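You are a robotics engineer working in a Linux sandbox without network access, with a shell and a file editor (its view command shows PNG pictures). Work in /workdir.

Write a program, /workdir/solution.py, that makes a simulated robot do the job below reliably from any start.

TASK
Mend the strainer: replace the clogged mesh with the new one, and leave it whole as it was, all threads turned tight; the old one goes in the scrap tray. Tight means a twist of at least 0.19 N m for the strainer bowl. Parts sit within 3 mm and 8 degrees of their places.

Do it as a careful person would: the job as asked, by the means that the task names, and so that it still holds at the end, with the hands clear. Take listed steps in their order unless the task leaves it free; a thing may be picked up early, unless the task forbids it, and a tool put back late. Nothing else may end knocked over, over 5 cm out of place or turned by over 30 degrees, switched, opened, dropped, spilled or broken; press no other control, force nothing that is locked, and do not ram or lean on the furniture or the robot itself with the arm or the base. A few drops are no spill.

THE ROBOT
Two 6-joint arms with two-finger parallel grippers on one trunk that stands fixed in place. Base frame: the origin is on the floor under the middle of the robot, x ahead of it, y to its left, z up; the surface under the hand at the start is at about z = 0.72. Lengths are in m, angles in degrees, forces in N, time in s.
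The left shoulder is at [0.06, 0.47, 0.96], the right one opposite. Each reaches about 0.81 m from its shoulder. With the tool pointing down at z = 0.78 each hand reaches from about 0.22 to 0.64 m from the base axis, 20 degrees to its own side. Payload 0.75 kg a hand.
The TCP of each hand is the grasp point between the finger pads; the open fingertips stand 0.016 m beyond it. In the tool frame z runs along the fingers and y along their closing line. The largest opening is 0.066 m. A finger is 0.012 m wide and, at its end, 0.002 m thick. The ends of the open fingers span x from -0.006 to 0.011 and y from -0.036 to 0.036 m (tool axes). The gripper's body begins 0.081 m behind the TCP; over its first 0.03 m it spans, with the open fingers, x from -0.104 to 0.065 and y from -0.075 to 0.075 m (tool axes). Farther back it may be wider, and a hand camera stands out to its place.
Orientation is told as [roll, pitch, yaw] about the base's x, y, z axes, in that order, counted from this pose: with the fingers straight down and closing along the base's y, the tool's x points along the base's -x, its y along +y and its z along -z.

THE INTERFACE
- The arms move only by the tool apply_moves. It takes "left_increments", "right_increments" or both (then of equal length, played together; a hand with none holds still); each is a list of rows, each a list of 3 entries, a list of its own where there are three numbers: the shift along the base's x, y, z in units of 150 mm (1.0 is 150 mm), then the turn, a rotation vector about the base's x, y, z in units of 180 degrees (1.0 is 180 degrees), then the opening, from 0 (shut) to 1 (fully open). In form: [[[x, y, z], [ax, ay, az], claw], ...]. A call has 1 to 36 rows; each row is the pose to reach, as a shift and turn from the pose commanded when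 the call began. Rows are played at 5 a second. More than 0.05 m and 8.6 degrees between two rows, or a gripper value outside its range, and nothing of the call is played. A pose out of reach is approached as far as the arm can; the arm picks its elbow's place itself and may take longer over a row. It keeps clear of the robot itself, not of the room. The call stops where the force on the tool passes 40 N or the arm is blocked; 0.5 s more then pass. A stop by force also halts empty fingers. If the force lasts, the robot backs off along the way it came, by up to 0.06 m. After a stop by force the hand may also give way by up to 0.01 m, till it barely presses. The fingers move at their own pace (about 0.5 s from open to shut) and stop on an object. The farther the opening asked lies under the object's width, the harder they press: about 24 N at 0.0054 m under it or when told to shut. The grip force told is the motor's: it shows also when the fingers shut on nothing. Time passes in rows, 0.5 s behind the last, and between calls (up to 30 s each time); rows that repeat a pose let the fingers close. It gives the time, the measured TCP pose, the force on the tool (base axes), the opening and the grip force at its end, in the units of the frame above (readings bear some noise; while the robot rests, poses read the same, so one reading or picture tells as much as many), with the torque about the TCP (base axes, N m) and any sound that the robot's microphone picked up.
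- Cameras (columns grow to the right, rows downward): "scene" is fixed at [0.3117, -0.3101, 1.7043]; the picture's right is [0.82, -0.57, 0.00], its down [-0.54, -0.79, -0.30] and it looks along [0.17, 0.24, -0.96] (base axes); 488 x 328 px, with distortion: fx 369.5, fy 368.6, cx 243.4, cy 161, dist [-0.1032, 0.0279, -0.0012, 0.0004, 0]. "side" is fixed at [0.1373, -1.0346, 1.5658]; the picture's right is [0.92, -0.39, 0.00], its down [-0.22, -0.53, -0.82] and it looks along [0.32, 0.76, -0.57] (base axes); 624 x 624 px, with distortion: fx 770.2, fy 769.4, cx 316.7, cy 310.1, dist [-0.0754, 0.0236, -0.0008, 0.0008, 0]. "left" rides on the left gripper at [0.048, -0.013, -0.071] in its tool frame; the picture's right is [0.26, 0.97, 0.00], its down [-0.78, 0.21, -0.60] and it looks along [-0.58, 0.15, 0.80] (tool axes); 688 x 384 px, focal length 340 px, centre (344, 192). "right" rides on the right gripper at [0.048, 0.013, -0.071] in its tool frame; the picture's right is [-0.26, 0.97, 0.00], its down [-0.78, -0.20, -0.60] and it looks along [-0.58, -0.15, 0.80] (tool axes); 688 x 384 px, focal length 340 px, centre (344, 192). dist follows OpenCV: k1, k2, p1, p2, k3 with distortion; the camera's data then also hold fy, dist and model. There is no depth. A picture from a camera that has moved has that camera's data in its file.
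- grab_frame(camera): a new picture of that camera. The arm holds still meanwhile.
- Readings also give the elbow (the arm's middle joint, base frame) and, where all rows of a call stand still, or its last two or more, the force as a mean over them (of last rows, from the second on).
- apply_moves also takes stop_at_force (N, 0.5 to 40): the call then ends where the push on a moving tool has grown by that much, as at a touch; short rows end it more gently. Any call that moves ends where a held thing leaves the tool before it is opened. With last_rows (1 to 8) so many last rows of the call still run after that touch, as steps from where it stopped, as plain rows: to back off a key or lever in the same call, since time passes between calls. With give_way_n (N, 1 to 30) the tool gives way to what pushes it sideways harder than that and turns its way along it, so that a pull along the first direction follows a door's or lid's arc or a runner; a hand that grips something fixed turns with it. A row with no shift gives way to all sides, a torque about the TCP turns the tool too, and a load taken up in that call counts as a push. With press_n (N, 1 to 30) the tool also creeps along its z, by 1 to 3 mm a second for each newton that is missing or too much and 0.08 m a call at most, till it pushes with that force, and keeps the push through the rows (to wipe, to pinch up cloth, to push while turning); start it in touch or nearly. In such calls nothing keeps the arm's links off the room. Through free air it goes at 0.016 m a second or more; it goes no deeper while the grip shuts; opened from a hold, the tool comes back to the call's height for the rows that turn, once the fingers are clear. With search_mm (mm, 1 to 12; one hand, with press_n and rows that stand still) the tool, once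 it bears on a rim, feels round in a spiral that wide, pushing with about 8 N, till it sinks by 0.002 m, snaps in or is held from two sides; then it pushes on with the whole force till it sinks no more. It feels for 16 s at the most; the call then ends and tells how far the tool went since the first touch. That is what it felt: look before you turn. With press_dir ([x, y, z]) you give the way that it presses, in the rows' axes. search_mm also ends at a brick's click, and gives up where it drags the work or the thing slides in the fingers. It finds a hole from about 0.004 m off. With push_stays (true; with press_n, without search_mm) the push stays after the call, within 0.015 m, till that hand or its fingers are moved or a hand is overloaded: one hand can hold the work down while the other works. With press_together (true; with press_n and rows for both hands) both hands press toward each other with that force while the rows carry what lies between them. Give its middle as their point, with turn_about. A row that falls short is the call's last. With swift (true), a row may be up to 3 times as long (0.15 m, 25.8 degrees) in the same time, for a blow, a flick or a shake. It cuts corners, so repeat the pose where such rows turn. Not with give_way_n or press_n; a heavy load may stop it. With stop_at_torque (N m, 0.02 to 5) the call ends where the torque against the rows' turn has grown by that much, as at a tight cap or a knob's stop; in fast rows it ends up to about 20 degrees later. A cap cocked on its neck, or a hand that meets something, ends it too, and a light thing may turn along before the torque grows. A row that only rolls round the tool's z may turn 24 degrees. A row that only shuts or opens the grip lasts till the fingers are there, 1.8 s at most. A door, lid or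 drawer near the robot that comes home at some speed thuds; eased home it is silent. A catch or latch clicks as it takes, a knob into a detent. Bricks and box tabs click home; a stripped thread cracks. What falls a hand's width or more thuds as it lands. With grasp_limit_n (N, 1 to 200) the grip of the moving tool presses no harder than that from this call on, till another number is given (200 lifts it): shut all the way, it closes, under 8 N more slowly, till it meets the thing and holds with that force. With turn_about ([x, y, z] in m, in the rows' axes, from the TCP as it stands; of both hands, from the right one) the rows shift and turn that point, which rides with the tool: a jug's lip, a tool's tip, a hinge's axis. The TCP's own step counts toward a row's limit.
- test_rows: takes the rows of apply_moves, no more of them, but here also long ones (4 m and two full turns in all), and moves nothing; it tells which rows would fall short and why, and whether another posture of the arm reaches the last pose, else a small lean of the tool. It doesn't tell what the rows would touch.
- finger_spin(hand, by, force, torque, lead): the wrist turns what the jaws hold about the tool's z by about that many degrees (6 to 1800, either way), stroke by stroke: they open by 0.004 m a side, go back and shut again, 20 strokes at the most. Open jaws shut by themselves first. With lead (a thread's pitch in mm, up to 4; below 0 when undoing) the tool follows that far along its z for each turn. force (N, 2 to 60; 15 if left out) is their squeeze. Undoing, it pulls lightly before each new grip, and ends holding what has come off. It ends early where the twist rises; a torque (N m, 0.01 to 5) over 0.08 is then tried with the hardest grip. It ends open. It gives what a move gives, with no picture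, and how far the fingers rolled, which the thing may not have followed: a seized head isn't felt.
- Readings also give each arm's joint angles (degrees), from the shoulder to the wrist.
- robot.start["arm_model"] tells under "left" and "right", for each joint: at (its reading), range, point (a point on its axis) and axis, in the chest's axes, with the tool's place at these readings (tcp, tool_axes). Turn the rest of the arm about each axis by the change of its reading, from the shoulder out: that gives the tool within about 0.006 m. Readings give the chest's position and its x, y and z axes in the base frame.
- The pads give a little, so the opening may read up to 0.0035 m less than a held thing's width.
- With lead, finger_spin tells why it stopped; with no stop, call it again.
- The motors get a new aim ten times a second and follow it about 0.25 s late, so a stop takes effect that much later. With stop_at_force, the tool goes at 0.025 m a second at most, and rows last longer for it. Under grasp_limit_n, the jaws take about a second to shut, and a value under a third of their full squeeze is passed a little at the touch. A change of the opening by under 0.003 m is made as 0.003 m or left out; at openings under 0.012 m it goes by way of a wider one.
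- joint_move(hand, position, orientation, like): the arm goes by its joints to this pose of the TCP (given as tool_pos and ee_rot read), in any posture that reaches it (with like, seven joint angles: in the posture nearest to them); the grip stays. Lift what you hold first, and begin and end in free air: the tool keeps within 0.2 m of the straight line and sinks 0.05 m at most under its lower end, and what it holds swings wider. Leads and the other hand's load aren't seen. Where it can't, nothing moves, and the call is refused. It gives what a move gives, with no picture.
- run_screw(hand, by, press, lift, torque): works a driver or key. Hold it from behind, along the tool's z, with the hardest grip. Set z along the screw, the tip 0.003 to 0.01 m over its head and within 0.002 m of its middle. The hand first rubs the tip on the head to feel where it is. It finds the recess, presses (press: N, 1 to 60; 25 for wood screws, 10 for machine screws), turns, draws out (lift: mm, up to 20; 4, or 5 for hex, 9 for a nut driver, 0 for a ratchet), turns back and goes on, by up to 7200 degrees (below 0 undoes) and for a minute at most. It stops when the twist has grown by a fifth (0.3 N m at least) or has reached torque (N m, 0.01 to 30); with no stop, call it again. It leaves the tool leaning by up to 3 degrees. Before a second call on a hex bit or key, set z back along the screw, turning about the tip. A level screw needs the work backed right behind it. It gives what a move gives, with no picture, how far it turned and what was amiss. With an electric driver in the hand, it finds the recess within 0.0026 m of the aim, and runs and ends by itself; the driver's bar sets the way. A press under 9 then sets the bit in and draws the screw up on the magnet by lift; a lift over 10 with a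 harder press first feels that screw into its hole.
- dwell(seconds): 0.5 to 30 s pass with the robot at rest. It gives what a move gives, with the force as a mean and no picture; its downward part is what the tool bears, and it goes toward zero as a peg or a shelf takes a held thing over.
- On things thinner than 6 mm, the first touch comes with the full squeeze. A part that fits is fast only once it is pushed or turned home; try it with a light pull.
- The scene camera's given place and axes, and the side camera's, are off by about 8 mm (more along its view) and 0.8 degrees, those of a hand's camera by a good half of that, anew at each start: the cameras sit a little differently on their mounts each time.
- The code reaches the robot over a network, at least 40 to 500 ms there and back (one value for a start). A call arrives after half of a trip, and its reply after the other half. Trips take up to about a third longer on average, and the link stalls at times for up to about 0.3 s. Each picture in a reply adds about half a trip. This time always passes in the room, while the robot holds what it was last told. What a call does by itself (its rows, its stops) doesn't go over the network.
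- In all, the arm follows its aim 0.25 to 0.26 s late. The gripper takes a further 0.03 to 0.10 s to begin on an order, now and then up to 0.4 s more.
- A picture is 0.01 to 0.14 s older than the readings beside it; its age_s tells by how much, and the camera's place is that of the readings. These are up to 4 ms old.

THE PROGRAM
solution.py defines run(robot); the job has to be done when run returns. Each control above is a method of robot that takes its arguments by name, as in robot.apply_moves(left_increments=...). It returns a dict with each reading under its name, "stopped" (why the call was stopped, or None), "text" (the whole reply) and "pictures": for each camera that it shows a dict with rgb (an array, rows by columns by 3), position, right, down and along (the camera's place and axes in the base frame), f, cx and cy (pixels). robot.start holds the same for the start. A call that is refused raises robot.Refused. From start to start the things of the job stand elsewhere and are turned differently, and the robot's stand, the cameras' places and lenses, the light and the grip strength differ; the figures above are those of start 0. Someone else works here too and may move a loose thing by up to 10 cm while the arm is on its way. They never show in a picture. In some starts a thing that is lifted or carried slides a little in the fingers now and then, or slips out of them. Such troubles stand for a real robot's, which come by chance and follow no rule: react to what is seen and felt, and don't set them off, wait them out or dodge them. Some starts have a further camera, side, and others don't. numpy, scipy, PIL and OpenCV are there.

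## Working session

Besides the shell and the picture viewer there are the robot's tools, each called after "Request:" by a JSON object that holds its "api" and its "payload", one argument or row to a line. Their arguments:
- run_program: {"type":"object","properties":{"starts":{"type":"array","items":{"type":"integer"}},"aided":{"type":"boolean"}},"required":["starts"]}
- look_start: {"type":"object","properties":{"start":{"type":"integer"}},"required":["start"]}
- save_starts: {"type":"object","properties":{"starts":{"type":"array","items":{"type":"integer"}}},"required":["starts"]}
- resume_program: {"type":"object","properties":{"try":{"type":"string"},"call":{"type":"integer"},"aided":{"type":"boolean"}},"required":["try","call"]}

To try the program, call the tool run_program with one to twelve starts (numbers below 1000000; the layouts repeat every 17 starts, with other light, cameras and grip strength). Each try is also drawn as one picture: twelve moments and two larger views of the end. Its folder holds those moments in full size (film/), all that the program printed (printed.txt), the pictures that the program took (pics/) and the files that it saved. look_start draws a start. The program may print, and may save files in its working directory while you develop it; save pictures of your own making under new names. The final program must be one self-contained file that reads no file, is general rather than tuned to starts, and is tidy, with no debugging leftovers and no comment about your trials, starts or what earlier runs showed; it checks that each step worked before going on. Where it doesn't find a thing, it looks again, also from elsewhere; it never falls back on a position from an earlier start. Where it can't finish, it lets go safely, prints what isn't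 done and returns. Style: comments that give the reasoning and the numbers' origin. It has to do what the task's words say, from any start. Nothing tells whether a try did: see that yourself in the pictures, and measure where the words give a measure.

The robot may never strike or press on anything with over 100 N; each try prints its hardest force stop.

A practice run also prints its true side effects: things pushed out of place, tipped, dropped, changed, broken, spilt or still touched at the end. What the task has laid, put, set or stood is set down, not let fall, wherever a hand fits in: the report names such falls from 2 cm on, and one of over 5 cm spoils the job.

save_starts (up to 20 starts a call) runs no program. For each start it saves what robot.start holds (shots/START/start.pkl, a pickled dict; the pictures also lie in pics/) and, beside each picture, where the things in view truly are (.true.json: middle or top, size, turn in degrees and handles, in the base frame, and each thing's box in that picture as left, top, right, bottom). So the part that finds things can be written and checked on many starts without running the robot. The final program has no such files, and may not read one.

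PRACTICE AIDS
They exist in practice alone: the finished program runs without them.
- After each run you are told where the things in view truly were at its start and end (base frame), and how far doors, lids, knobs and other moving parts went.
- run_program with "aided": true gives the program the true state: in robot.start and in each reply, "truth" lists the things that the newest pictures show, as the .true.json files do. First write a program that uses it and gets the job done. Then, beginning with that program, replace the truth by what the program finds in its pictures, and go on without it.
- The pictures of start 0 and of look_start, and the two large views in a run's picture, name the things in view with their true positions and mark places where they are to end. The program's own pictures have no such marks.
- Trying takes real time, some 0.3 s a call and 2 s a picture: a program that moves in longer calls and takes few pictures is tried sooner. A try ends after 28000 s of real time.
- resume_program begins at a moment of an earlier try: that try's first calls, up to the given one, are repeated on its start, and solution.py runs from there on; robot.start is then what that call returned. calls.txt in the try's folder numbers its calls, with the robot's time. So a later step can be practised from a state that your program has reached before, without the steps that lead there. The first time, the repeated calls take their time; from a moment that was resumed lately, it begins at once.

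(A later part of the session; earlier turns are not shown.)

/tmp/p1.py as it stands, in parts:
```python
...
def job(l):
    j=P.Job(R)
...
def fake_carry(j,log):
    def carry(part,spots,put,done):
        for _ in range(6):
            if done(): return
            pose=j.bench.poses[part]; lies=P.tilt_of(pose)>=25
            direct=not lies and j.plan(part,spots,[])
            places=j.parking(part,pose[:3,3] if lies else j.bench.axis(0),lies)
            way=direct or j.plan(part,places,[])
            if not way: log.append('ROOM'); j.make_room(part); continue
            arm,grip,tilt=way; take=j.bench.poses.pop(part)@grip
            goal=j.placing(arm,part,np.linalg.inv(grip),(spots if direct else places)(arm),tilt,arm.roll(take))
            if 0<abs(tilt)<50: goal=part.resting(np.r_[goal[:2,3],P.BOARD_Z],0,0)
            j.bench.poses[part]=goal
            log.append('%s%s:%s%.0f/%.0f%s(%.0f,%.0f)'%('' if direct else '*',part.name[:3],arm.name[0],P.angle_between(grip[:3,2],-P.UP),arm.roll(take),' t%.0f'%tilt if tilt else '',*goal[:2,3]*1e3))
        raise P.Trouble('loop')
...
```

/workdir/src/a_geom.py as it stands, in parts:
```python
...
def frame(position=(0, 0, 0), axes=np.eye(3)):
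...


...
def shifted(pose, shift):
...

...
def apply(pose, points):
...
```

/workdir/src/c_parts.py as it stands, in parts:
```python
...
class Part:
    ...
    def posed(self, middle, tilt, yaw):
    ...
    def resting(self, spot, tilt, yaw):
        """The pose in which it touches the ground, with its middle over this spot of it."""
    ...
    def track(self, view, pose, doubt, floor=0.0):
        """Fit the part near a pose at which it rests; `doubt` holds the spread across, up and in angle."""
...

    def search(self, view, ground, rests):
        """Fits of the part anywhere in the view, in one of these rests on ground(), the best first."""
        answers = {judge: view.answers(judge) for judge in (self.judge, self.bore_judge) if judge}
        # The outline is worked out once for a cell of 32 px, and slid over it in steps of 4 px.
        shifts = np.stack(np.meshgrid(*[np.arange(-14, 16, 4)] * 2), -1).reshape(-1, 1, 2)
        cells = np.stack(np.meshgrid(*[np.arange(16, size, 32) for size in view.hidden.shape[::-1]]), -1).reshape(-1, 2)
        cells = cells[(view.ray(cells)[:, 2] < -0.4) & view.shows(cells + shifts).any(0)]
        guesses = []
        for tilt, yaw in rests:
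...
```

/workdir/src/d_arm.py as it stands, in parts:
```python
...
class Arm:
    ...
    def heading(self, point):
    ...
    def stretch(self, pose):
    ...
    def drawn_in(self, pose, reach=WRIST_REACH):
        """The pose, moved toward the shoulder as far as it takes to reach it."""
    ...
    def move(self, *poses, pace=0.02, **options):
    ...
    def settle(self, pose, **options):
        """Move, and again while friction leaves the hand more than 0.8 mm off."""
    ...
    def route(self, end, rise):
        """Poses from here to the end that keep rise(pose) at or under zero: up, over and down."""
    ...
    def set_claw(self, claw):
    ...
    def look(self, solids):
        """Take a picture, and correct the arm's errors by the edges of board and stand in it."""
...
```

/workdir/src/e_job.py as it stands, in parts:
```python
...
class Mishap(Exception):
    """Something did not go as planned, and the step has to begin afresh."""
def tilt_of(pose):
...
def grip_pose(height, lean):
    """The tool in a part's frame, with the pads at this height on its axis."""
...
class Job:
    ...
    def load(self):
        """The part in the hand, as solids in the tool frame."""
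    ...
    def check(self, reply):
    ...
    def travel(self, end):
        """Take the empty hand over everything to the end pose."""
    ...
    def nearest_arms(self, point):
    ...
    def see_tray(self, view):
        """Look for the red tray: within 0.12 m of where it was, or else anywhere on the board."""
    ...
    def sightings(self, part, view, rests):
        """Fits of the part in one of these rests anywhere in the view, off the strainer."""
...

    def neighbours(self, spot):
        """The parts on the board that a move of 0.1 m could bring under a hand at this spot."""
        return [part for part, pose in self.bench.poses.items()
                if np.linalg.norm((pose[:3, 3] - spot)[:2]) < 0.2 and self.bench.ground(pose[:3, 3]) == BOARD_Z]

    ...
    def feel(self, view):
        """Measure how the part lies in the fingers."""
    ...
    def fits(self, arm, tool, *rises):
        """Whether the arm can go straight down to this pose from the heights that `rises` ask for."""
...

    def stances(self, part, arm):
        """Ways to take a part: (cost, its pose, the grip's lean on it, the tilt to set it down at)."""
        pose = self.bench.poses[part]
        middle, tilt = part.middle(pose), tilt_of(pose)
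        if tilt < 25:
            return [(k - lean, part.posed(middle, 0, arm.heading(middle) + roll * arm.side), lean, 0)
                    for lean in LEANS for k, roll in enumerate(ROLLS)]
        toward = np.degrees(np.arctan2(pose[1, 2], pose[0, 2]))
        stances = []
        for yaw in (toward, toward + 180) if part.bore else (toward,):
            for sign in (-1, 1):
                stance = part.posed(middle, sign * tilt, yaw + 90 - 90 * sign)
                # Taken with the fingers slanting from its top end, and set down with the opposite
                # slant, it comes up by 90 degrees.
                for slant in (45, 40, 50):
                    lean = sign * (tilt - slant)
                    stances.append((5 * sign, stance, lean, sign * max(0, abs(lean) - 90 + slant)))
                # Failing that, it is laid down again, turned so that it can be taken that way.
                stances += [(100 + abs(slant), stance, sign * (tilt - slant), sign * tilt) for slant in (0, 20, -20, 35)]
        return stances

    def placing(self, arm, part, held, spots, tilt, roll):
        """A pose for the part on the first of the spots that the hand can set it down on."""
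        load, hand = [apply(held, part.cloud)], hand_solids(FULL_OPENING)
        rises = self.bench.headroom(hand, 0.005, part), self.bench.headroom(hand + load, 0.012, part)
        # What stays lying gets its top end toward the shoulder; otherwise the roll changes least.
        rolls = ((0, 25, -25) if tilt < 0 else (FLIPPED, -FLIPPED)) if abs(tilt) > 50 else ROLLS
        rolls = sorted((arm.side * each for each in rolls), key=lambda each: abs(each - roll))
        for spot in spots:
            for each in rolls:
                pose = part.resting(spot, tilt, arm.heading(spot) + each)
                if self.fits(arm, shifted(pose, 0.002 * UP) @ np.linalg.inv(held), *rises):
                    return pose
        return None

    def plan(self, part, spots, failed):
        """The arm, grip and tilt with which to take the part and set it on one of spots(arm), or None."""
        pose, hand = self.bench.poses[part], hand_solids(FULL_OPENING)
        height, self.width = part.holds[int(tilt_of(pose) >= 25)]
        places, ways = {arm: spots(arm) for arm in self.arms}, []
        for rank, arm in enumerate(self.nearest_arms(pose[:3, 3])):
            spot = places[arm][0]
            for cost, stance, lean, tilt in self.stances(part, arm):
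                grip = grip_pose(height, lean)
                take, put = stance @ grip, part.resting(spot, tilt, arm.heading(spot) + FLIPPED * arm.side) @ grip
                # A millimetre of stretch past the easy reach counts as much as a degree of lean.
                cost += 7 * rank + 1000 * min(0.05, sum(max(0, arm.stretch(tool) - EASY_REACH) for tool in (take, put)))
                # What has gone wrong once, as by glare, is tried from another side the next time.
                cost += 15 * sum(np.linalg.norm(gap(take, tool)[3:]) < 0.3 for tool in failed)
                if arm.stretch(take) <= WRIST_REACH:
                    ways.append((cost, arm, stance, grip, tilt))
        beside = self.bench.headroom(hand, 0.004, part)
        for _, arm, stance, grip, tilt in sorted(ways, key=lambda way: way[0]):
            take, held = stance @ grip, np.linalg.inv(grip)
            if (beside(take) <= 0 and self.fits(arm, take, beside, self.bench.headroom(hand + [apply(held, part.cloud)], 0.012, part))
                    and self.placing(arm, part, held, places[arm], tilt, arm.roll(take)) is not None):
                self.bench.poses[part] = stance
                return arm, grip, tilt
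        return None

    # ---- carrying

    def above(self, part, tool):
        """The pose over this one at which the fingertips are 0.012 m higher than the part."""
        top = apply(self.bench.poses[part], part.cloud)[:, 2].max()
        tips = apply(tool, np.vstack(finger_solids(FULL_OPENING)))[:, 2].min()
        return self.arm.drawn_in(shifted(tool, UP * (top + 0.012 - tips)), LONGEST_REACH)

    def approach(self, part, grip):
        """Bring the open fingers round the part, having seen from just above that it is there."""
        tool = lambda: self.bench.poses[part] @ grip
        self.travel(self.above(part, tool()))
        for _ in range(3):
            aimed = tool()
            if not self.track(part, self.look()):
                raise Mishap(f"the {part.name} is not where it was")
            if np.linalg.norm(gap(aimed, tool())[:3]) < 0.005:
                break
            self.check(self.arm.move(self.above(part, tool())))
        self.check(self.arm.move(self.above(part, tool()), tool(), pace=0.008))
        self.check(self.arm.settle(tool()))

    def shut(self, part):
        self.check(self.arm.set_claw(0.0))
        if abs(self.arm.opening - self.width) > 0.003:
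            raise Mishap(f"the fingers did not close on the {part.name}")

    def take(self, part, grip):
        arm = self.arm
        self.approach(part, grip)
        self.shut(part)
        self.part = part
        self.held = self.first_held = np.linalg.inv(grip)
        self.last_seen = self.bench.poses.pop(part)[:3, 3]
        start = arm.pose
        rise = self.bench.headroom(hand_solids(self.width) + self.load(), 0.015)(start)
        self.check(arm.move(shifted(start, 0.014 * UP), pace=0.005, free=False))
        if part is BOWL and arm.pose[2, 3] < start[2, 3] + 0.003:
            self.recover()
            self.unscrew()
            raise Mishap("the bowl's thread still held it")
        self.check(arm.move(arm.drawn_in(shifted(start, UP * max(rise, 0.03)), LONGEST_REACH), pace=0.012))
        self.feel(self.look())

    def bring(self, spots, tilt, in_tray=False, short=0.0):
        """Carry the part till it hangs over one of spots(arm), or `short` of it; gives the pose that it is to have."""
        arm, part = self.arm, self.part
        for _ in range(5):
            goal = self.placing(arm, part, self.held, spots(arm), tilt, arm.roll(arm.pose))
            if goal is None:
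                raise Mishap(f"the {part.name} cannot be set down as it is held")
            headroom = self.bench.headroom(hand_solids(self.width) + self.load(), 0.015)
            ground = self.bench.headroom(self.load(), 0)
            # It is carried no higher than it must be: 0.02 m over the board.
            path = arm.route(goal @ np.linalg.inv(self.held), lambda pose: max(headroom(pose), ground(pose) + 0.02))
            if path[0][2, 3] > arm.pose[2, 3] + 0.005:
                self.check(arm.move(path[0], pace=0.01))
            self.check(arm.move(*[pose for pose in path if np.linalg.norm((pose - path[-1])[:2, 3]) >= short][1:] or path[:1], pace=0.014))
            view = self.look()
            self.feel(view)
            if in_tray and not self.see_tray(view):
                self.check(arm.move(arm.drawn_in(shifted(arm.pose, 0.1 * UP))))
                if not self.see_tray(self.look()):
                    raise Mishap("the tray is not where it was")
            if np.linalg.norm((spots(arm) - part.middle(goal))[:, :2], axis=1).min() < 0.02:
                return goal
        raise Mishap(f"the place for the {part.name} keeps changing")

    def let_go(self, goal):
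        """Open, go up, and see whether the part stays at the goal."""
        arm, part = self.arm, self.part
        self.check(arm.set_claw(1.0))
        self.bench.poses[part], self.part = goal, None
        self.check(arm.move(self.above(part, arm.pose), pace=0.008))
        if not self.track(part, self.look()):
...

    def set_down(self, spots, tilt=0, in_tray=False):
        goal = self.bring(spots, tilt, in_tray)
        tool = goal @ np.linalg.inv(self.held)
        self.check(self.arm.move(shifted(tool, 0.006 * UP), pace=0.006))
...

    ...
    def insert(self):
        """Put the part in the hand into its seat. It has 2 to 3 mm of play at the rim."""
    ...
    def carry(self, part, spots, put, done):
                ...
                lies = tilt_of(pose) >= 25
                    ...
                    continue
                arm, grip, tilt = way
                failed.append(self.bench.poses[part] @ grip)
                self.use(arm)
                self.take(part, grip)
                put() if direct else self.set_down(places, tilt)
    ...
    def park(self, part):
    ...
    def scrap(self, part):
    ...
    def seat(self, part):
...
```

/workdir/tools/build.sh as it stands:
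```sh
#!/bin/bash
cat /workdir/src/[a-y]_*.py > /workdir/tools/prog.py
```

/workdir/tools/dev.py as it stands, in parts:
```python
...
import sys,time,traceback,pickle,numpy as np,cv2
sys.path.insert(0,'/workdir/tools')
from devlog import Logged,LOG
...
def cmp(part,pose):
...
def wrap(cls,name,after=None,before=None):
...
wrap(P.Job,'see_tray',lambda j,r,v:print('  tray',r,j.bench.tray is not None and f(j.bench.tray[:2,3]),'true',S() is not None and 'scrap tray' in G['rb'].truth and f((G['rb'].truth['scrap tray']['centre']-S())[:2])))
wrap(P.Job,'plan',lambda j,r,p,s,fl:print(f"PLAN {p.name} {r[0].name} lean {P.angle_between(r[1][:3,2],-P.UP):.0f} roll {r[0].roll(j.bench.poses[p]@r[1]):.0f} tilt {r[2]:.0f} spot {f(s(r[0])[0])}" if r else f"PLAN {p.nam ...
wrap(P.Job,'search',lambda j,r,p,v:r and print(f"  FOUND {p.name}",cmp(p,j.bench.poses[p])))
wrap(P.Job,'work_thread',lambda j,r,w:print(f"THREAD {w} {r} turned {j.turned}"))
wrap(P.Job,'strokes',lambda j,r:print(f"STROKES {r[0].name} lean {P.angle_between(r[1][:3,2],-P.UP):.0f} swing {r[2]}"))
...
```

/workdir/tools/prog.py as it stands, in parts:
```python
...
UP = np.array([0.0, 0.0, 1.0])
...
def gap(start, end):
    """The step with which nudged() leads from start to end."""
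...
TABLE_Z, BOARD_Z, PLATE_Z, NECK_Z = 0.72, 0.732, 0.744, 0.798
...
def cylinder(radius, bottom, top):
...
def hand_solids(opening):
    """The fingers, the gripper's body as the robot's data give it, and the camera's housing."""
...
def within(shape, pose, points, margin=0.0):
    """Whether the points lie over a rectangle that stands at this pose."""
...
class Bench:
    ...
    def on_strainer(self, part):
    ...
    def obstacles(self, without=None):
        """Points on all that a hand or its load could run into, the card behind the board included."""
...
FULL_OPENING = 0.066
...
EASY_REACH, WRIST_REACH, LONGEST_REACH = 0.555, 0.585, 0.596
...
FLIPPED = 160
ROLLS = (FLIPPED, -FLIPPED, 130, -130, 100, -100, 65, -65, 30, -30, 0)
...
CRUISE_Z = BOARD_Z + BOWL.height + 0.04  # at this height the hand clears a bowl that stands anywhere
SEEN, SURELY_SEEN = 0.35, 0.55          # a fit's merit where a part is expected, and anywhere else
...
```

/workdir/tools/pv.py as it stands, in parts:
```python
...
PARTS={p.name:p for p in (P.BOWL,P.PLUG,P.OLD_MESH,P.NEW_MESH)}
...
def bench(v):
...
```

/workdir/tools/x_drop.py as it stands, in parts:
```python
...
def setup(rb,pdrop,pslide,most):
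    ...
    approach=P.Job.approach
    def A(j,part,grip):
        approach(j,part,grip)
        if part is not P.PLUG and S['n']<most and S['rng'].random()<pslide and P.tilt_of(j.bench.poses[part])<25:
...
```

```bash
cd /workdir; cat > tools/ed.py <<'E'
def sub(path,a,b,cnt=1):
    s=open(path).read(); assert s.count(a)>=1,(path,a); assert cnt!=1 or s.count(a)==1,(path,a,s.count(a)); open(path,'w').write(s.replace(a,b))
def between(path,a,b,new):
    s=open(path).read(); assert s.count(a)==1,(a,s.count(a)); i=s.index(a); k=s.index(b,i); open(path,'w').write(s[:i]+new+s[k:])
G,B,K,C,R,A,J=['/workdir/src/'+n+'.py' for n in('a_geom','b_cam','c_kit','c_parts','c_room','d_arm','e_job')]
E
python3 - <<'E'
import sys; sys.path.insert(0,'/workdir/tools')
from ed import *
between(J,'    def neighbours(self, spot):','    def search(self','''    def neighbours(self, spot, but=None):
        """The parts on the board that a move of 0.1 m could bring under a hand at this spot."""
        return [part for part, pose in self.bench.poses.items() if part is not but
                and np.linalg.norm((pose[:3, 3] - spot)[:2]) < 0.2 and self.bench.ground(pose[:3, 3]) == BOARD_Z]

    def watch(self, parts, view):
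        """Whether one of these parts is seen to stand in a new place, which is then noted."""
        moved = False
        for part in parts:
            old = self.bench.poses[part]
            if part.track(view, old, (0.002, 0.002, 0.15)).merit < SURELY_SEEN:
                for fit in self.sightings(part, view, part.rests[:1])[:1]:
                    if 0.01 < np.linalg.norm((fit.pose - old)[:2, 3]) < 0.12:
                        self.bench.poses[part], moved = fit.pose, True
        return moved

''')
between(J,'    def stances(self, part, arm):','    def placing(self','''    def stances(self, part, arm):
        """Ways to take a part: (cost, its pose, the tool in its frame, the tilt to set it down at)."""
        pose = self.bench.poses[part]
        middle, tilt = part.middle(pose), tilt_of(pose)
        if tilt < 25:
            return [(k - lean, part.posed(middle, 0, arm.heading(middle) + roll * arm.side), grip_pose(part.holds[0][0], lean), 0)
                    for lean in LEANS for k, roll in enumerate(ROLLS)]
        toward = np.degrees(np.arctan2(pose[1, 2], pose[0, 2]))
        yaws = (toward, toward + 180) if part.bore else (toward,)
        # A cylinder may be taken off its middle, where something else is in the way there.
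        offsets = (0, 0.015, -0.012) if len(part.stack) == 1 else (0,)
        stances = []
        for yaw, sign, offset in product(yaws, (-1, 1), offsets):
            stance, height = part.posed(middle, sign * tilt, yaw + 90 - 90 * sign), part.holds[1][0] + offset
            # Taken with the fingers slanting from its top end, and set down with the opposite
            # slant, it comes up by 90 degrees.
            for slant in (45, 40, 50):
                lean = sign * (tilt - slant)
                stances.append((5 * sign + 1000 * abs(offset), stance, grip_pose(height, lean), sign * max(0, abs(lean) - 90 + slant)))
            # Failing that, it is laid down again, turned so that it can be taken that way.
            stances += [(100 + abs(slant) + 1000 * abs(offset), stance, grip_pose(height, sign * (tilt - slant)), sign * tilt)
                        for slant in (0, 20, -20, 35)]
        return stances

''')
between(J,'    def plan(self, part, spots, failed):','    # ---- carrying','''    def plan(self, part, spots, failed):
        """The arm, grip, opening and tilt with which to take the part and set it on one of spots(arm), or None."""
        pose, hand = self.bench.poses[part], hand_solids(FULL_OPENING)
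        self.width = part.holds[int(tilt_of(pose) >= 25)][1]
        places, ways = {arm: spots(arm) for arm in self.arms}, []
        for rank, arm in enumerate(self.nearest_arms(pose[:3, 3])):
            spot = places[arm][0]
            for cost, stance, grip, tilt in self.stances(part, arm):
                take, put = stance @ grip, part.resting(spot, tilt, arm.heading(spot) + FLIPPED * arm.side) @ grip
                # A millimetre of stretch past the easy reach counts as much as a degree of lean.
                cost += 7 * rank + 1000 * min(0.05, sum(max(0, arm.stretch(tool) - EASY_REACH) for tool in (take, put)))
                # What has gone wrong once, as by glare, is tried from another side the next time.
                cost += 15 * sum(np.linalg.norm(gap(take, tool)[3:]) < 0.3 for tool in failed)
                if arm.stretch(take) <= WRIST_REACH:
                    ways.append((cost, arm, stance, grip, tilt))
        # In a tight place the fingers come with 0.006 m of play a side, and may brush what is beside them.
        for opening, margin in ((FULL_OPENING, 0.004), (self.width + 0.012, 0.001)):
            beside = self.bench.headroom(hand_solids(opening), margin, part)
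            for _, arm, stance, grip, tilt in sorted(ways, key=lambda way: way[0]):
                take, held = stance @ grip, np.linalg.inv(grip)
                if (beside(take) <= 0
                        and self.fits(arm, take, beside, self.bench.headroom(hand + [apply(held, part.cloud)], 0.012, part))
                        and self.placing(arm, part, held, places[arm], tilt, arm.roll(take)) is not None):
                    self.bench.poses[part] = stance
                    return arm, grip, opening, tilt
        return None

''')
between(J,'    def approach(self, part, grip):','    def shut(self','''    def approach(self, part, grip, opening):
        """Bring the fingers round the part, having seen from just above that it is there."""
        arm, tool = self.arm, lambda: self.bench.poses[part] @ grip
        others, over = self.neighbours(tool()[:3, 3], part), self.above(part, tool())
        if others and not self.bench.on_strainer(part):
            self.travel(shifted(over, UP * max(0, CRUISE_Z + 0.005 - over[2, 3])))
            if self.watch(others, self.look()):
                raise Mishap("something has been moved")
        self.travel(over)
        for _ in range(3):
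            aimed = tool()
            if not self.track(part, self.look()):
                raise Mishap(f"the {part.name} is not where it was")
            if np.linalg.norm(gap(aimed, tool())[:3]) < 0.005:
                break
            self.check(arm.move(self.above(part, tool())))
        if opening < FULL_OPENING:
            self.check(arm.settle(self.above(part, tool())))
            arm.set_claw(opening / FULL_OPENING)
        self.check(arm.move(self.above(part, tool()), tool(), pace=0.008))
        self.check(arm.settle(tool()))

''')
sub(J,'''    def take(self, part, grip):
        arm = self.arm
        self.approach(part, grip)
''','''    def take(self, part, grip, opening):
        arm = self.arm
        self.approach(part, grip, opening)
''')
sub(J,'''                arm, grip, tilt = way
''','''                arm, grip, opening, tilt = way
''')
sub(J,'self.take(part, grip)','self.take(part, grip, opening)')
between(J,'    def bring(self','    def let_go(self','''    def bring(self, spots, tilt, in_tray=False, short=0.0, lowest=0.0):
        """Carry the part till it hangs over one of spots(arm); gives the pose that it is to have there.

        The hand halts `short` of that place, and keeps over the height `lowest`.
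        """
        arm, part = self.arm, self.part
        for _ in range(5):
            goal = self.placing(arm, part, self.held, spots(arm), tilt, arm.roll(arm.pose))
            if goal is None:
                raise Mishap(f"the {part.name} cannot be set down as it is held")
            headroom = self.bench.headroom(hand_solids(self.width) + self.load(), 0.015)
            ground = self.bench.headroom(self.load(), 0)
            # It is carried no higher than it must be: 0.02 m over the board.
            path = arm.route(goal @ np.linalg.inv(self.held),
                             lambda pose: max(headroom(pose), ground(pose) + 0.02, lowest - pose[2, 3]))
            if path[0][2, 3] > arm.pose[2, 3] + 0.005:
                self.check(arm.move(path[0], pace=0.01))
            leg = [pose for pose in path[1:] if np.linalg.norm((pose - path[-1])[:2, 3]) >= short]
            self.check(arm.move(*leg or path[:1], pace=0.014))
            view = self.look()
            self.feel(view)
            if lowest:
                self.watch(self.neighbours(goal[:3, 3]), view)
            if in_tray and not self.see_tray(view):
                self.check(arm.move(arm.drawn_in(shifted(arm.pose, 0.1 * UP))))
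                if not self.see_tray(self.look()):
                    raise Mishap("the tray is not where it was")
            if np.linalg.norm((spots(arm) - part.middle(goal))[:, :2], axis=1).min() < 0.02:
                return goal
        raise Mishap(f"the place for the {part.name} keeps changing")

''')
sub(J,'''        goal = self.bring(spots, tilt, in_tray)
        tool = goal''','''        if not in_tray and self.neighbours(spots(self.arm)[0]) and self.arm.pose[2, 3] > CRUISE_Z:
            # Before going down between the other parts, see that they are where they were.
            self.bring(spots, tilt, lowest=min(self.arm.pose[2, 3], CRUISE_Z + 0.02))
        goal = self.bring(spots, tilt, in_tray)
        tool = goal''')
sub('/workdir/tools/dev.py','tilt {r[2]:.0f}','open {r[2]*1e3:.0f} tilt {r[3]:.0f}')
sub('/workdir/tools/dev.py',"wrap(P.Job,'work_thread'","wrap(P.Job,'watch',lambda j,r,ps,v:[print(f\"  {'WATCH MOVED' if r else 'watch'} {p.name}\",cmp(p,j.bench.poses[p])) for p in ps])\nwrap(P.Job,'work_thread'")
sub('/workdir/tools/x_drop.py','''    def A(j,part,grip):
        approach(j,part,grip)''','''    def A(j,part,grip,o):
        approach(j,part,grip,o)''')
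sub('/tmp/p1.py','arm,grip,tilt=way','arm,grip,op,tilt=way')
sub('/tmp/p1.py',"' t%.0f'%tilt if tilt else ''","(' t%.0f'%tilt if tilt else '')+(' N' if op<.065 else '')")
E
tools/build.sh; python3 /tmp/p1.py; ls /tmp/p*.py; cat /tmp/p2.py
```

```text
0 0.6s bow:r12/-158(2,-130) plu:r18/-158(-62,-130) clo:r12/-158(70,-250) new:l48/153(0,0) plu:r18/-157(0,0) bow:r18/-157(0,0)
1 0.6s bow:r6/-159(2,-130) plu:r6/-159(82,-130) clo:r6/-159(70,-250) new:l18/157(0,0) plu:r6/159(0,0) bow:r6/-159(0,0)
2 0.5s bow:r6/-159(2,-130) plu:r6/-159(66,-130) clo:r6/-159(70,-250) new:l42/154(0,0) plu:r6/159(0,0) bow:r6/-159(0,0)
3 0.6s bow:r0/-160(2,-130) plu:r0/-160(82,-130) clo:r0/-160(70,-250) new:l48/152(0,0) plu:r0/160(0,0) bow:r0/-160(0,0)
9 0.6s bow:r12/-158(2,-130) plu:r18/-158(-62,-130) clo:r12/-158(70,-250) new:l30/155(0,0) plu:r18/157(0,0) bow:r12/-158(0,0)
10 0.5s bow:l6/159(2,142) plu:l6/159(66,158) clo:r36/-156(70,-250) new:l6/128(0,0) plu:l6/-128(0,0) bow:l6/159(0,0)
/tmp/p1.pycat: /tmp/p2.py: No such file or directory
```

```bash
cd /workdir; cat > /tmp/p2.py <<'E'
import sys; sys.path.insert(0,'/tmp')
from p1 import *
from multiprocessing import Pool
def scene(l,name):
    j=job(l); log=[]; fake_carry(j,log); rng=np.random.default_rng(l)
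    j.bench.poses[P.NEW_MESH]=P.frame([.05,.22,P.BOARD_Z]); j.park(P.BOWL)
    return j,log
def trial(a):
    l,name,seed=a; rng=np.random.default_rng(seed); part=PARTS[name]
    j=job(l); log=[]; fake_carry(j,log); B=j.bench
    B.poses[P.NEW_MESH]=P.frame([rng.uniform(-.05,.09),rng.uniform(.2,.27),P.BOARD_Z]); j.park(P.BOWL)
    stage={'bowl':rng.choice([0,4]),'plug':rng.choice([1,4]),'clogged mesh':2,'new mesh':3}[name]
    steps=[lambda:j.park(P.PLUG),lambda:j.scrap(P.OLD_MESH),lambda:j.seat(P.NEW_MESH),lambda:j.seat(P.PLUG)]
    n={'bowl':stage,'plug':1 if stage==1 else 3,'clogged mesh':2,'new mesh':2}[name]
    for s in steps[:n]: s()
    home=B.poses.pop(part)[:3,3]
    for _ in range(1000):
        spot=home*rng.uniform(0,1.1)+np.r_[rng.normal(size=2)*.04,0]; yaw=rng.uniform(0,360); tilt=rng.choice(part.rests[1:],axis=0)[0] if False else part.rests[1+rng.integers(len(part.rests)-1)][0]
        at=lambda s:part.resting(np.r_[s[:2],B.ground(np.r_[s[:2],0])],tilt,yaw)
        if free2(j,part,at(spot)): break
    d=np.array([-np.sin(np.radians(yaw)),np.cos(np.radians(yaw)),0])*.002
    for _ in range(int(rng.uniform(0,.2 if name!='plug' else .03)/.002)):
        if not free2(j,part,at(spot+d)): break
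        spot=spot+d
    if not P.within(P.TABLE,np.eye(4),spot,-.005): return a,spot,yaw,'off',[]
    B.poses[part]=at(spot); del log[:]
    try: {'bowl':lambda:j.park(part),'plug':lambda:j.park(part),'clogged mesh':lambda:j.scrap(part),'new mesh':lambda:j.seat(part)}[name](); r='ok'
    except P.Trouble as e: r='FAIL '+str(e)
    return a,spot,yaw,r,log
def free2(j,part,pose):
    c=P.apply(pose,np.vstack([P.cylinder(*p) for p in part.stack])); o=j.bench.obstacles(part); o=o[np.linalg.norm((o-part.middle(pose))[:,:2],axis=1)<.07]
    loc=P.apply(np.linalg.inv(pose),o)
    hit=((np.hypot(loc[:,0],loc[:,1])<part.radius+.001)&(loc[:,2]>-.001)&(loc[:,2]<part.height+.001)).any()
    return not hit and c[:,0].max()<.218 and (j.bench.ground(c)<=c[:,2]+.002).all() and np.hypot(*part.middle(pose)[:2])>.04
if __name__=='__main__':
    names=sys.argv[1].split(','); N=int(sys.argv[2]); ls=[0,1,1,2,2,3,9,10]
    R=Pool(2).map(trial,[(ls[s%8],n,s) for n in names for s in range(N)],1)
    for n in names:
        r=[x for x in R if x[0][1]==n]; print(n,'ok',sum(x[3]=='ok' for x in r),'off',sum(x[3]=='off' for x in r),'of',len(r),'narrow',sum(any(' N' in y for y in x[4]) for x in r),'multi',sum(sum(y[0]=='*' for y in x[4])>1 for x in r),'room',sum('ROOM' in x[4] for x in r))
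        for x in r:
            if x[3].startswith('F'): print('  ',x[0],np.round(x[1][:2]*1e3),round(x[2]),x[3][:40],*x[4])
E
time python3 /tmp/p2.py "bowl,new mesh,plug,clogged mesh" 48
```

```text
bowl ok 31 off 0 of 48 narrow 2 multi 4 room 17
   (1, 'bowl', 2) [ -71. -129.] 38 FAIL no hand gets at the bowl where it i ROOM
   (1, 'bowl', 9) [183.  50.] 282 FAIL no hand gets at the bowl where it i ROOM
   (2, 'bowl', 11) [  92. -143.] 196 FAIL no hand gets at the bowl where it i ROOM
   (2, 'bowl', 12) [  46. -145.] 195 FAIL no hand gets at the bowl where it i ROOM
   (1, 'bowl', 18) [ 188. -111.] 265 FAIL no hand gets at the bowl where it i ROOM
   (2, 'bowl', 19) [  -5. -159.] 233 FAIL no hand gets at the bowl where it i ROOM
   (9, 'bowl', 22) [ -38. -134.] 67 FAIL no hand gets at the bowl where it i ROOM
   (0, 'bowl', 24) [  15. -120.] 20 FAIL no hand gets at the bowl where it i ROOM
   (1, 'bowl', 26) [ -75. -108.] 358 FAIL no hand gets at the bowl where it i ROOM
   (2, 'bowl', 27) [  -4. -133.] 145 FAIL no hand gets at the bowl where it i ROOM
   (2, 'bowl', 28) [ 93. -76.] 54 FAIL no hand gets at the bowl where it i ROOM
   (0, 'bowl', 32) [ -25. -115.] 348 FAIL no hand gets at the bowl where it i ROOM
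   (1, 'bowl', 33) [  -4. -113.] 8 FAIL no hand gets at the bowl where it i ROOM
   (1, 'bowl', 34) [ -27. -122.] 360 FAIL no hand gets at the bowl where it i ROOM
   (9, 'bowl', 38) [  41. -148.] 189 FAIL no hand gets at the bowl where it i ROOM
   (1, 'bowl', 41) [  21. -113.] 358 FAIL no hand gets at the bowl where it i ROOM
   (2, 'bowl', 44) [  11. -139.] 155 FAIL no hand gets at the bowl where it i ROOM
new mesh ok 37 off 1 of 48 narrow 2 multi 2 room 10
   (2, 'new mesh', 3) [-46. 104.] 172 FAIL no hand gets at the new mesh where  ROOM
   (1, 'new mesh', 18) [188.  88.] 265 FAIL no hand gets at the new mesh where  ROOM
   (2, 'new mesh', 19) [ 38. 135.] 223 FAIL no hand gets at the new mesh where  ROOM
   (3, 'new mesh', 21) [189. 229.] 242 FAIL no hand gets at the new mesh where  ROOM
   (1, 'new mesh', 26) [150.  79.] 228 FAIL no hand gets at the new mesh where  ROOM
   (0, 'new mesh', 32) [-43. 106.] 195 FAIL no hand gets at the new mesh where  ROOM
   (2, 'new mesh', 35) [ 15. 110.] 163 FAIL no hand gets at the new mesh where  ROOM
   (2, 'new mesh', 36) [ 34. 106.] 193 FAIL no hand gets at the new mesh where  ROOM
   (0, 'new mesh', 40) [ 13. 167.] 229 FAIL no hand gets at the new mesh where  ROOM
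   (10, 'new mesh', 47) [ 55. 198.] 156 FAIL loop ROOM bow:l0/160(-14,142) bow:l0/160(-14,142) bow:l0/160(-14,142) bow:l0/160(-14,142) bow:l0/160(-14,142) bow:l0/160(-14,142)
plug ok 11 off 1 of 48 narrow 7 multi 22 room 23
   (0, 'plug', 0) [-88. -79.] 1 FAIL loop *plu:r122/140 t-122(-69,-124) *plu:r122/0 t-122(-69,-140) *plu:r122/0 t-122(-69,-140) *plu:r122/0 t-122(-69,-140) *plu:r122/0 t-122(-69,-140) *plu:r122/0 t-122(-69,-140)
   (1, 'plug', 1) [ 136. -110.] 298 FAIL no hand gets at the plug where it i ROOM bow:r36/-153(-62,158) ROOM
   (1, 'plug', 2) [80. 33.] 68 FAIL no hand gets at the plug where it i ROOM
   (2, 'plug', 4) [  71. -127.] 172 FAIL loop *plu:r58/143 t58(92,-128) *plu:r58/160 t58(92,-128) *plu:r58/160 t58(92,-128) *plu:r58/160 t58(92,-128) *plu:r58/160 t58(92,-128) *plu:r58/160 t58(92,-128)
   (3, 'plug', 5) [115. -46.] 304 FAIL no hand gets at the plug where it i ROOM
   (9, 'plug', 6) [-40. -34.] 283 FAIL loop ROOM bow:r0/-160(2,-130) bow:r0/-160(2,-130) bow:r0/-160(2,-130) bow:r0/-160(2,-130) bow:r0/-160(2,-130) bow:r0/-160(2,-130)
   (1, 'plug', 9) [ 116. -129.] 310 FAIL loop *plu:r122/96 t-122(103,-105) *plu:r122/-155 t122(92,-127) *plu:r122/160 t122(92,-127) *plu:r122/160 t122(92,-127) *plu:r122/160 t122(92,-127) *plu:r122/160 t122(92,-127)
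   (1, 'plug', 10) [  57. -105.] 336 FAIL no hand gets at the plug where it i ROOM bow:r36/-153(-62,158) ROOM
   (2, 'plug', 11) [  56. -107.] 284 FAIL loop ROOM bow:r30/-155(-62,158) *plu:r58/-108 t58(60,-128) *plu:r58/-20 t-58(61,-129) *plu:r58/-25 t-58(61,-129) *plu:r58/-25 t-58(61,-129) *plu:r58/-25 t-58(61,-129)
   (2, 'plug', 12) [ 106. -131.] 195 FAIL loop *plu:r58/168 t58(92,-128) *plu:r58/160 t58(92,-128) *plu:r58/160 t58(92,-128) *plu:r58/160 t58(92,-128) *plu:r58/160 t58(92,-128) *plu:r58/160 t58(92,-128)
   (3, 'plug', 13) [ 107. -112.] 293 FAIL loop *plu:r58/86 t-58(109,-114) *plu:r58/-25 t-58(109,-114) *plu:r58/-25 t-58(109,-114) *plu:r58/-25 t-58(109,-114) *plu:r58/-25 t-58(109,-114) *plu:r58/-25 t-58(109,-114)
   (10, 'plug', 15) [ 33. 104.] 119 FAIL no hand gets at the plug where it i ROOM bow:l30/155(-62,-146) ROOM
   (0, 'plug', 16) [ 49. -65.] 315 FAIL loop ROOM bow:r0/-160(2,-130) bow:r0/-160(2,-130) bow:r0/-160(2,-130) bow:r0/-160(2,-130) bow:r0/-160(2,-130) bow:r0/-160(2,-130)
   (1, 'plug', 18) [99. 17.] 232 FAIL no hand gets at the plug where it i ROOM
   (2, 'plug', 19) [ 44. -49.] 17 FAIL no hand gets at the plug where it i ROOM bow:r30/-155(-62,158) ROOM
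   (2, 'plug', 20) [  80. -103.] 97 FAIL loop ROOM bow:r30/-155(-62,158) *plu:r122/-113 t-122(77,-129) *plu:r122/-25 t-122(77,-129) *plu:r122/-25 t-122(77,-129) *plu:r122/-25 t-122(77,-129) *plu:r122/-25 t-122(77,-129)
   (3, 'plug', 21) [ 145. -127.] 242 FAIL no hand gets at the plug where it i ROOM
   (10, 'plug', 23) [ 85. 136.] 126 FAIL loop *plu:l58/-26 t-58(92,170) *plu:l58/0 t-58(92,170) *plu:l58/0 t-58(92,170) *plu:l58/0 t-58(92,170) *plu:l58/0 t-58(92,170) *plu:l58/0 t-58(92,170)
   (1, 'plug', 25) [ 94. -18.] 330 FAIL no hand gets at the plug where it i ROOM
   (1, 'plug', 26) [ 129. -130.] 228 FAIL loop ROOM bow:r36/-153(-62,158) *plu:r102/-162 t122(88,-121) *plu:r122/20 t-122(87,-121) *plu:r122/25 t-122(87,-121) *plu:r122/25 t-122(87,-121) *plu:r122/25 t-122(87,-121)
   (2, 'plug', 27) [  50. -112.] 128 FAIL loop ROOM bow:r30/-155(-62,158) *plu:r58/-83 t-58(61,-129) *plu:r58/-25 t-58(61,-129) *plu:r58/-25 t-58(61,-129) *plu:r58/-25 t-58(61,-129) *plu:r58/-25 t-58(61,-129)
   (2, 'plug', 28) [123. -71.] 54 FAIL loop ROOM bow:r30/-155(-62,158) *plu:r78/-155 t-58(-21,-140) *plu:r58/0 t-58(-21,-140) *plu:r58/0 t-58(-21,-140) *plu:r58/0 t-58(-21,-140) *plu:r58/0 t-58(-21,-140)
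   (3, 'plug', 29) [166. -33.] 274 FAIL no hand gets at the plug where it i ROOM
   (9, 'plug', 30) [ -51. -102.] 276 FAIL loop ROOM bow:r0/-160(2,-130) bow:r0/-160(2,-130) bow:r0/-160(2,-130) bow:r0/-160(2,-130) bow:r0/-160(2,-130) bow:r0/-160(2,-130)
   (0, 'plug', 32) [ -45. -104.] 348 FAIL no hand gets at the plug where it i ROOM bow:r36/-154(-62,158) ROOM
   (1, 'plug', 33) [-43. -40.] 336 FAIL no hand gets at the plug where it i ROOM bow:r36/-153(-46,158) ROOM
   (1, 'plug', 34) [ 94. -91.] 317 FAIL loop *plu:r58/99 t-58 N(87,-105) *plu:r58/25 t-58(87,-105) *plu:r58/25 t-58(87,-105) *plu:r58/25 t-58(87,-105) *plu:r58/25 t-58(87,-105) *plu:r58/25 t-58(87,-105)
   (2, 'plug', 35) [ 120. -158.] 163 FAIL loop *plu:r58/139 t58(92,-128) *plu:r58/160 t58(92,-128) *plu:r58/160 t58(92,-128) *plu:r58/160 t58(92,-128) *plu:r58/160 t58(92,-128) *plu:r58/160 t58(92,-128)
   (2, 'plug', 36) [ 53. -54.] 331 FAIL no hand gets at the plug where it i ROOM bow:r30/-155(-62,158) ROOM
   (3, 'plug', 37) [102. -76.] 353 FAIL loop *plu:r58/-37 t58(105,-106) *plu:r58/-160 t58(105,-106) *plu:r58/-160 t58(105,-106) *plu:r58/-160 t58(105,-106) *plu:r58/-160 t58(105,-106) *plu:r58/-160 t58(105,-106)
   (10, 'plug', 39) [ 90. 167.] 237 FAIL loop *plu:l58/82 t-58(92,186) *plu:l58/0 t-58(92,186) *plu:l58/0 t-58(92,186) *plu:l58/0 t-58(92,186) *plu:l58/0 t-58(92,186) *plu:l58/0 t-58(92,186)
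   (1, 'plug', 41) [  97. -133.] 358 FAIL loop *plu:r122/143 t-122 N(103,-105) *plu:r122/-155 t122(92,-127) *plu:r122/160 t122(92,-127) *plu:r122/160 t122(92,-127) *plu:r122/160 t122(92,-127) *plu:r122/160 t122(92,-127)
   (1, 'plug', 42) [103. -73.] 82 FAIL loop *plu:r58/-137 t-58(103,-105) *plu:r58/-155 t58(92,-127) *plu:r58/160 t58(92,-127) *plu:r58/160 t58(92,-127) *plu:r58/160 t58(92,-127) *plu:r58/160 t58(92,-127)
   (2, 'plug', 43) [ 85. -16.] 321 FAIL no hand gets at the plug where it i ROOM
   (2, 'plug', 44) [  86. -105.] 59 FAIL loop *plu:r58/-151 t-58 N(109,-130) *plu:r58/155 t58(92,-128) *plu:r58/160 t58(92,-128) *plu:r58/160 t58(92,-128) *plu:r58/160 t58(92,-128) *plu:r58/160 t58(92,-128)
   (10, 'plug', 47) [ 67. 151.] 156 FAIL loop ROOM bow:l30/155(-62,-146) *plu:l58/4 t-58(75,153) *plu:l58/0 t-58(75,153) *plu:l58/0 t-58(75,153) *plu:l58/0 t-58(75,153) *plu:l58/0 t-58(75,153)
clogged mesh ok 36 off 0 of 48 narrow 3 multi 4 room 13
   (9, 'clogged mesh', 6) [-40. -36.] 283 FAIL loop ROOM bow:r0/-160(2,-130) bow:r0/-160(2,-130) bow:r0/-160(2,-130) bow:r0/-160(2,-130) bow:r0/-160(2,-130) bow:r0/-160(2,-130)
   (10, 'clogged mesh', 7) [  -1. -102.] 2 FAIL no hand gets at the clogged mesh wh ROOM
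   (1, 'clogged mesh', 9) [189.  51.] 282 FAIL no hand gets at the clogged mesh wh ROOM
   (10, 'clogged mesh', 15) [  43. -119.] 320 FAIL no hand gets at the clogged mesh wh ROOM
   (0, 'clogged mesh', 16) [ 105. -105.] 315 FAIL loop ROOM bow:r0/-160(2,-130) bow:r0/-160(2,-130) bow:r0/-160(2,-130) bow:r0/-160(2,-130) bow:r0/-160(2,-130) bow:r0/-160(2,-130)
   (1, 'clogged mesh', 18) [ 190. -171.] 265 FAIL no hand gets at the clogged mesh wh ROOM
   (2, 'clogged mesh', 19) [48. -7.] 260 FAIL no hand gets at the clogged mesh wh ROOM bow:r30/-155(-62,158) ROOM
   (0, 'clogged mesh', 24) [ 189. -235.] 261 FAIL no hand gets at the clogged mesh wh ROOM
   (10, 'clogged mesh', 31) [  61. -101.] 18 FAIL no hand gets at the clogged mesh wh ROOM
   (1, 'clogged mesh', 33) [-43. -30.] 272 FAIL no hand gets at the clogged mesh wh ROOM bow:r36/-153(-46,158) ROOM
   (9, 'clogged mesh', 38) [134. -96.] 301 FAIL loop ROOM bow:r0/-160(2,-130) bow:r0/-160(2,-130) bow:r0/-160(2,-130) bow:r0/-160(2,-130) bow:r0/-160(2,-130) bow:r0/-160(2,-130)
   (10, 'clogged mesh', 47) [ 111. -112.] 285 FAIL no hand gets at the clogged mesh wh ROOM
real	0m57.257s
user	1m46.957s
sys	0m6.039s
```

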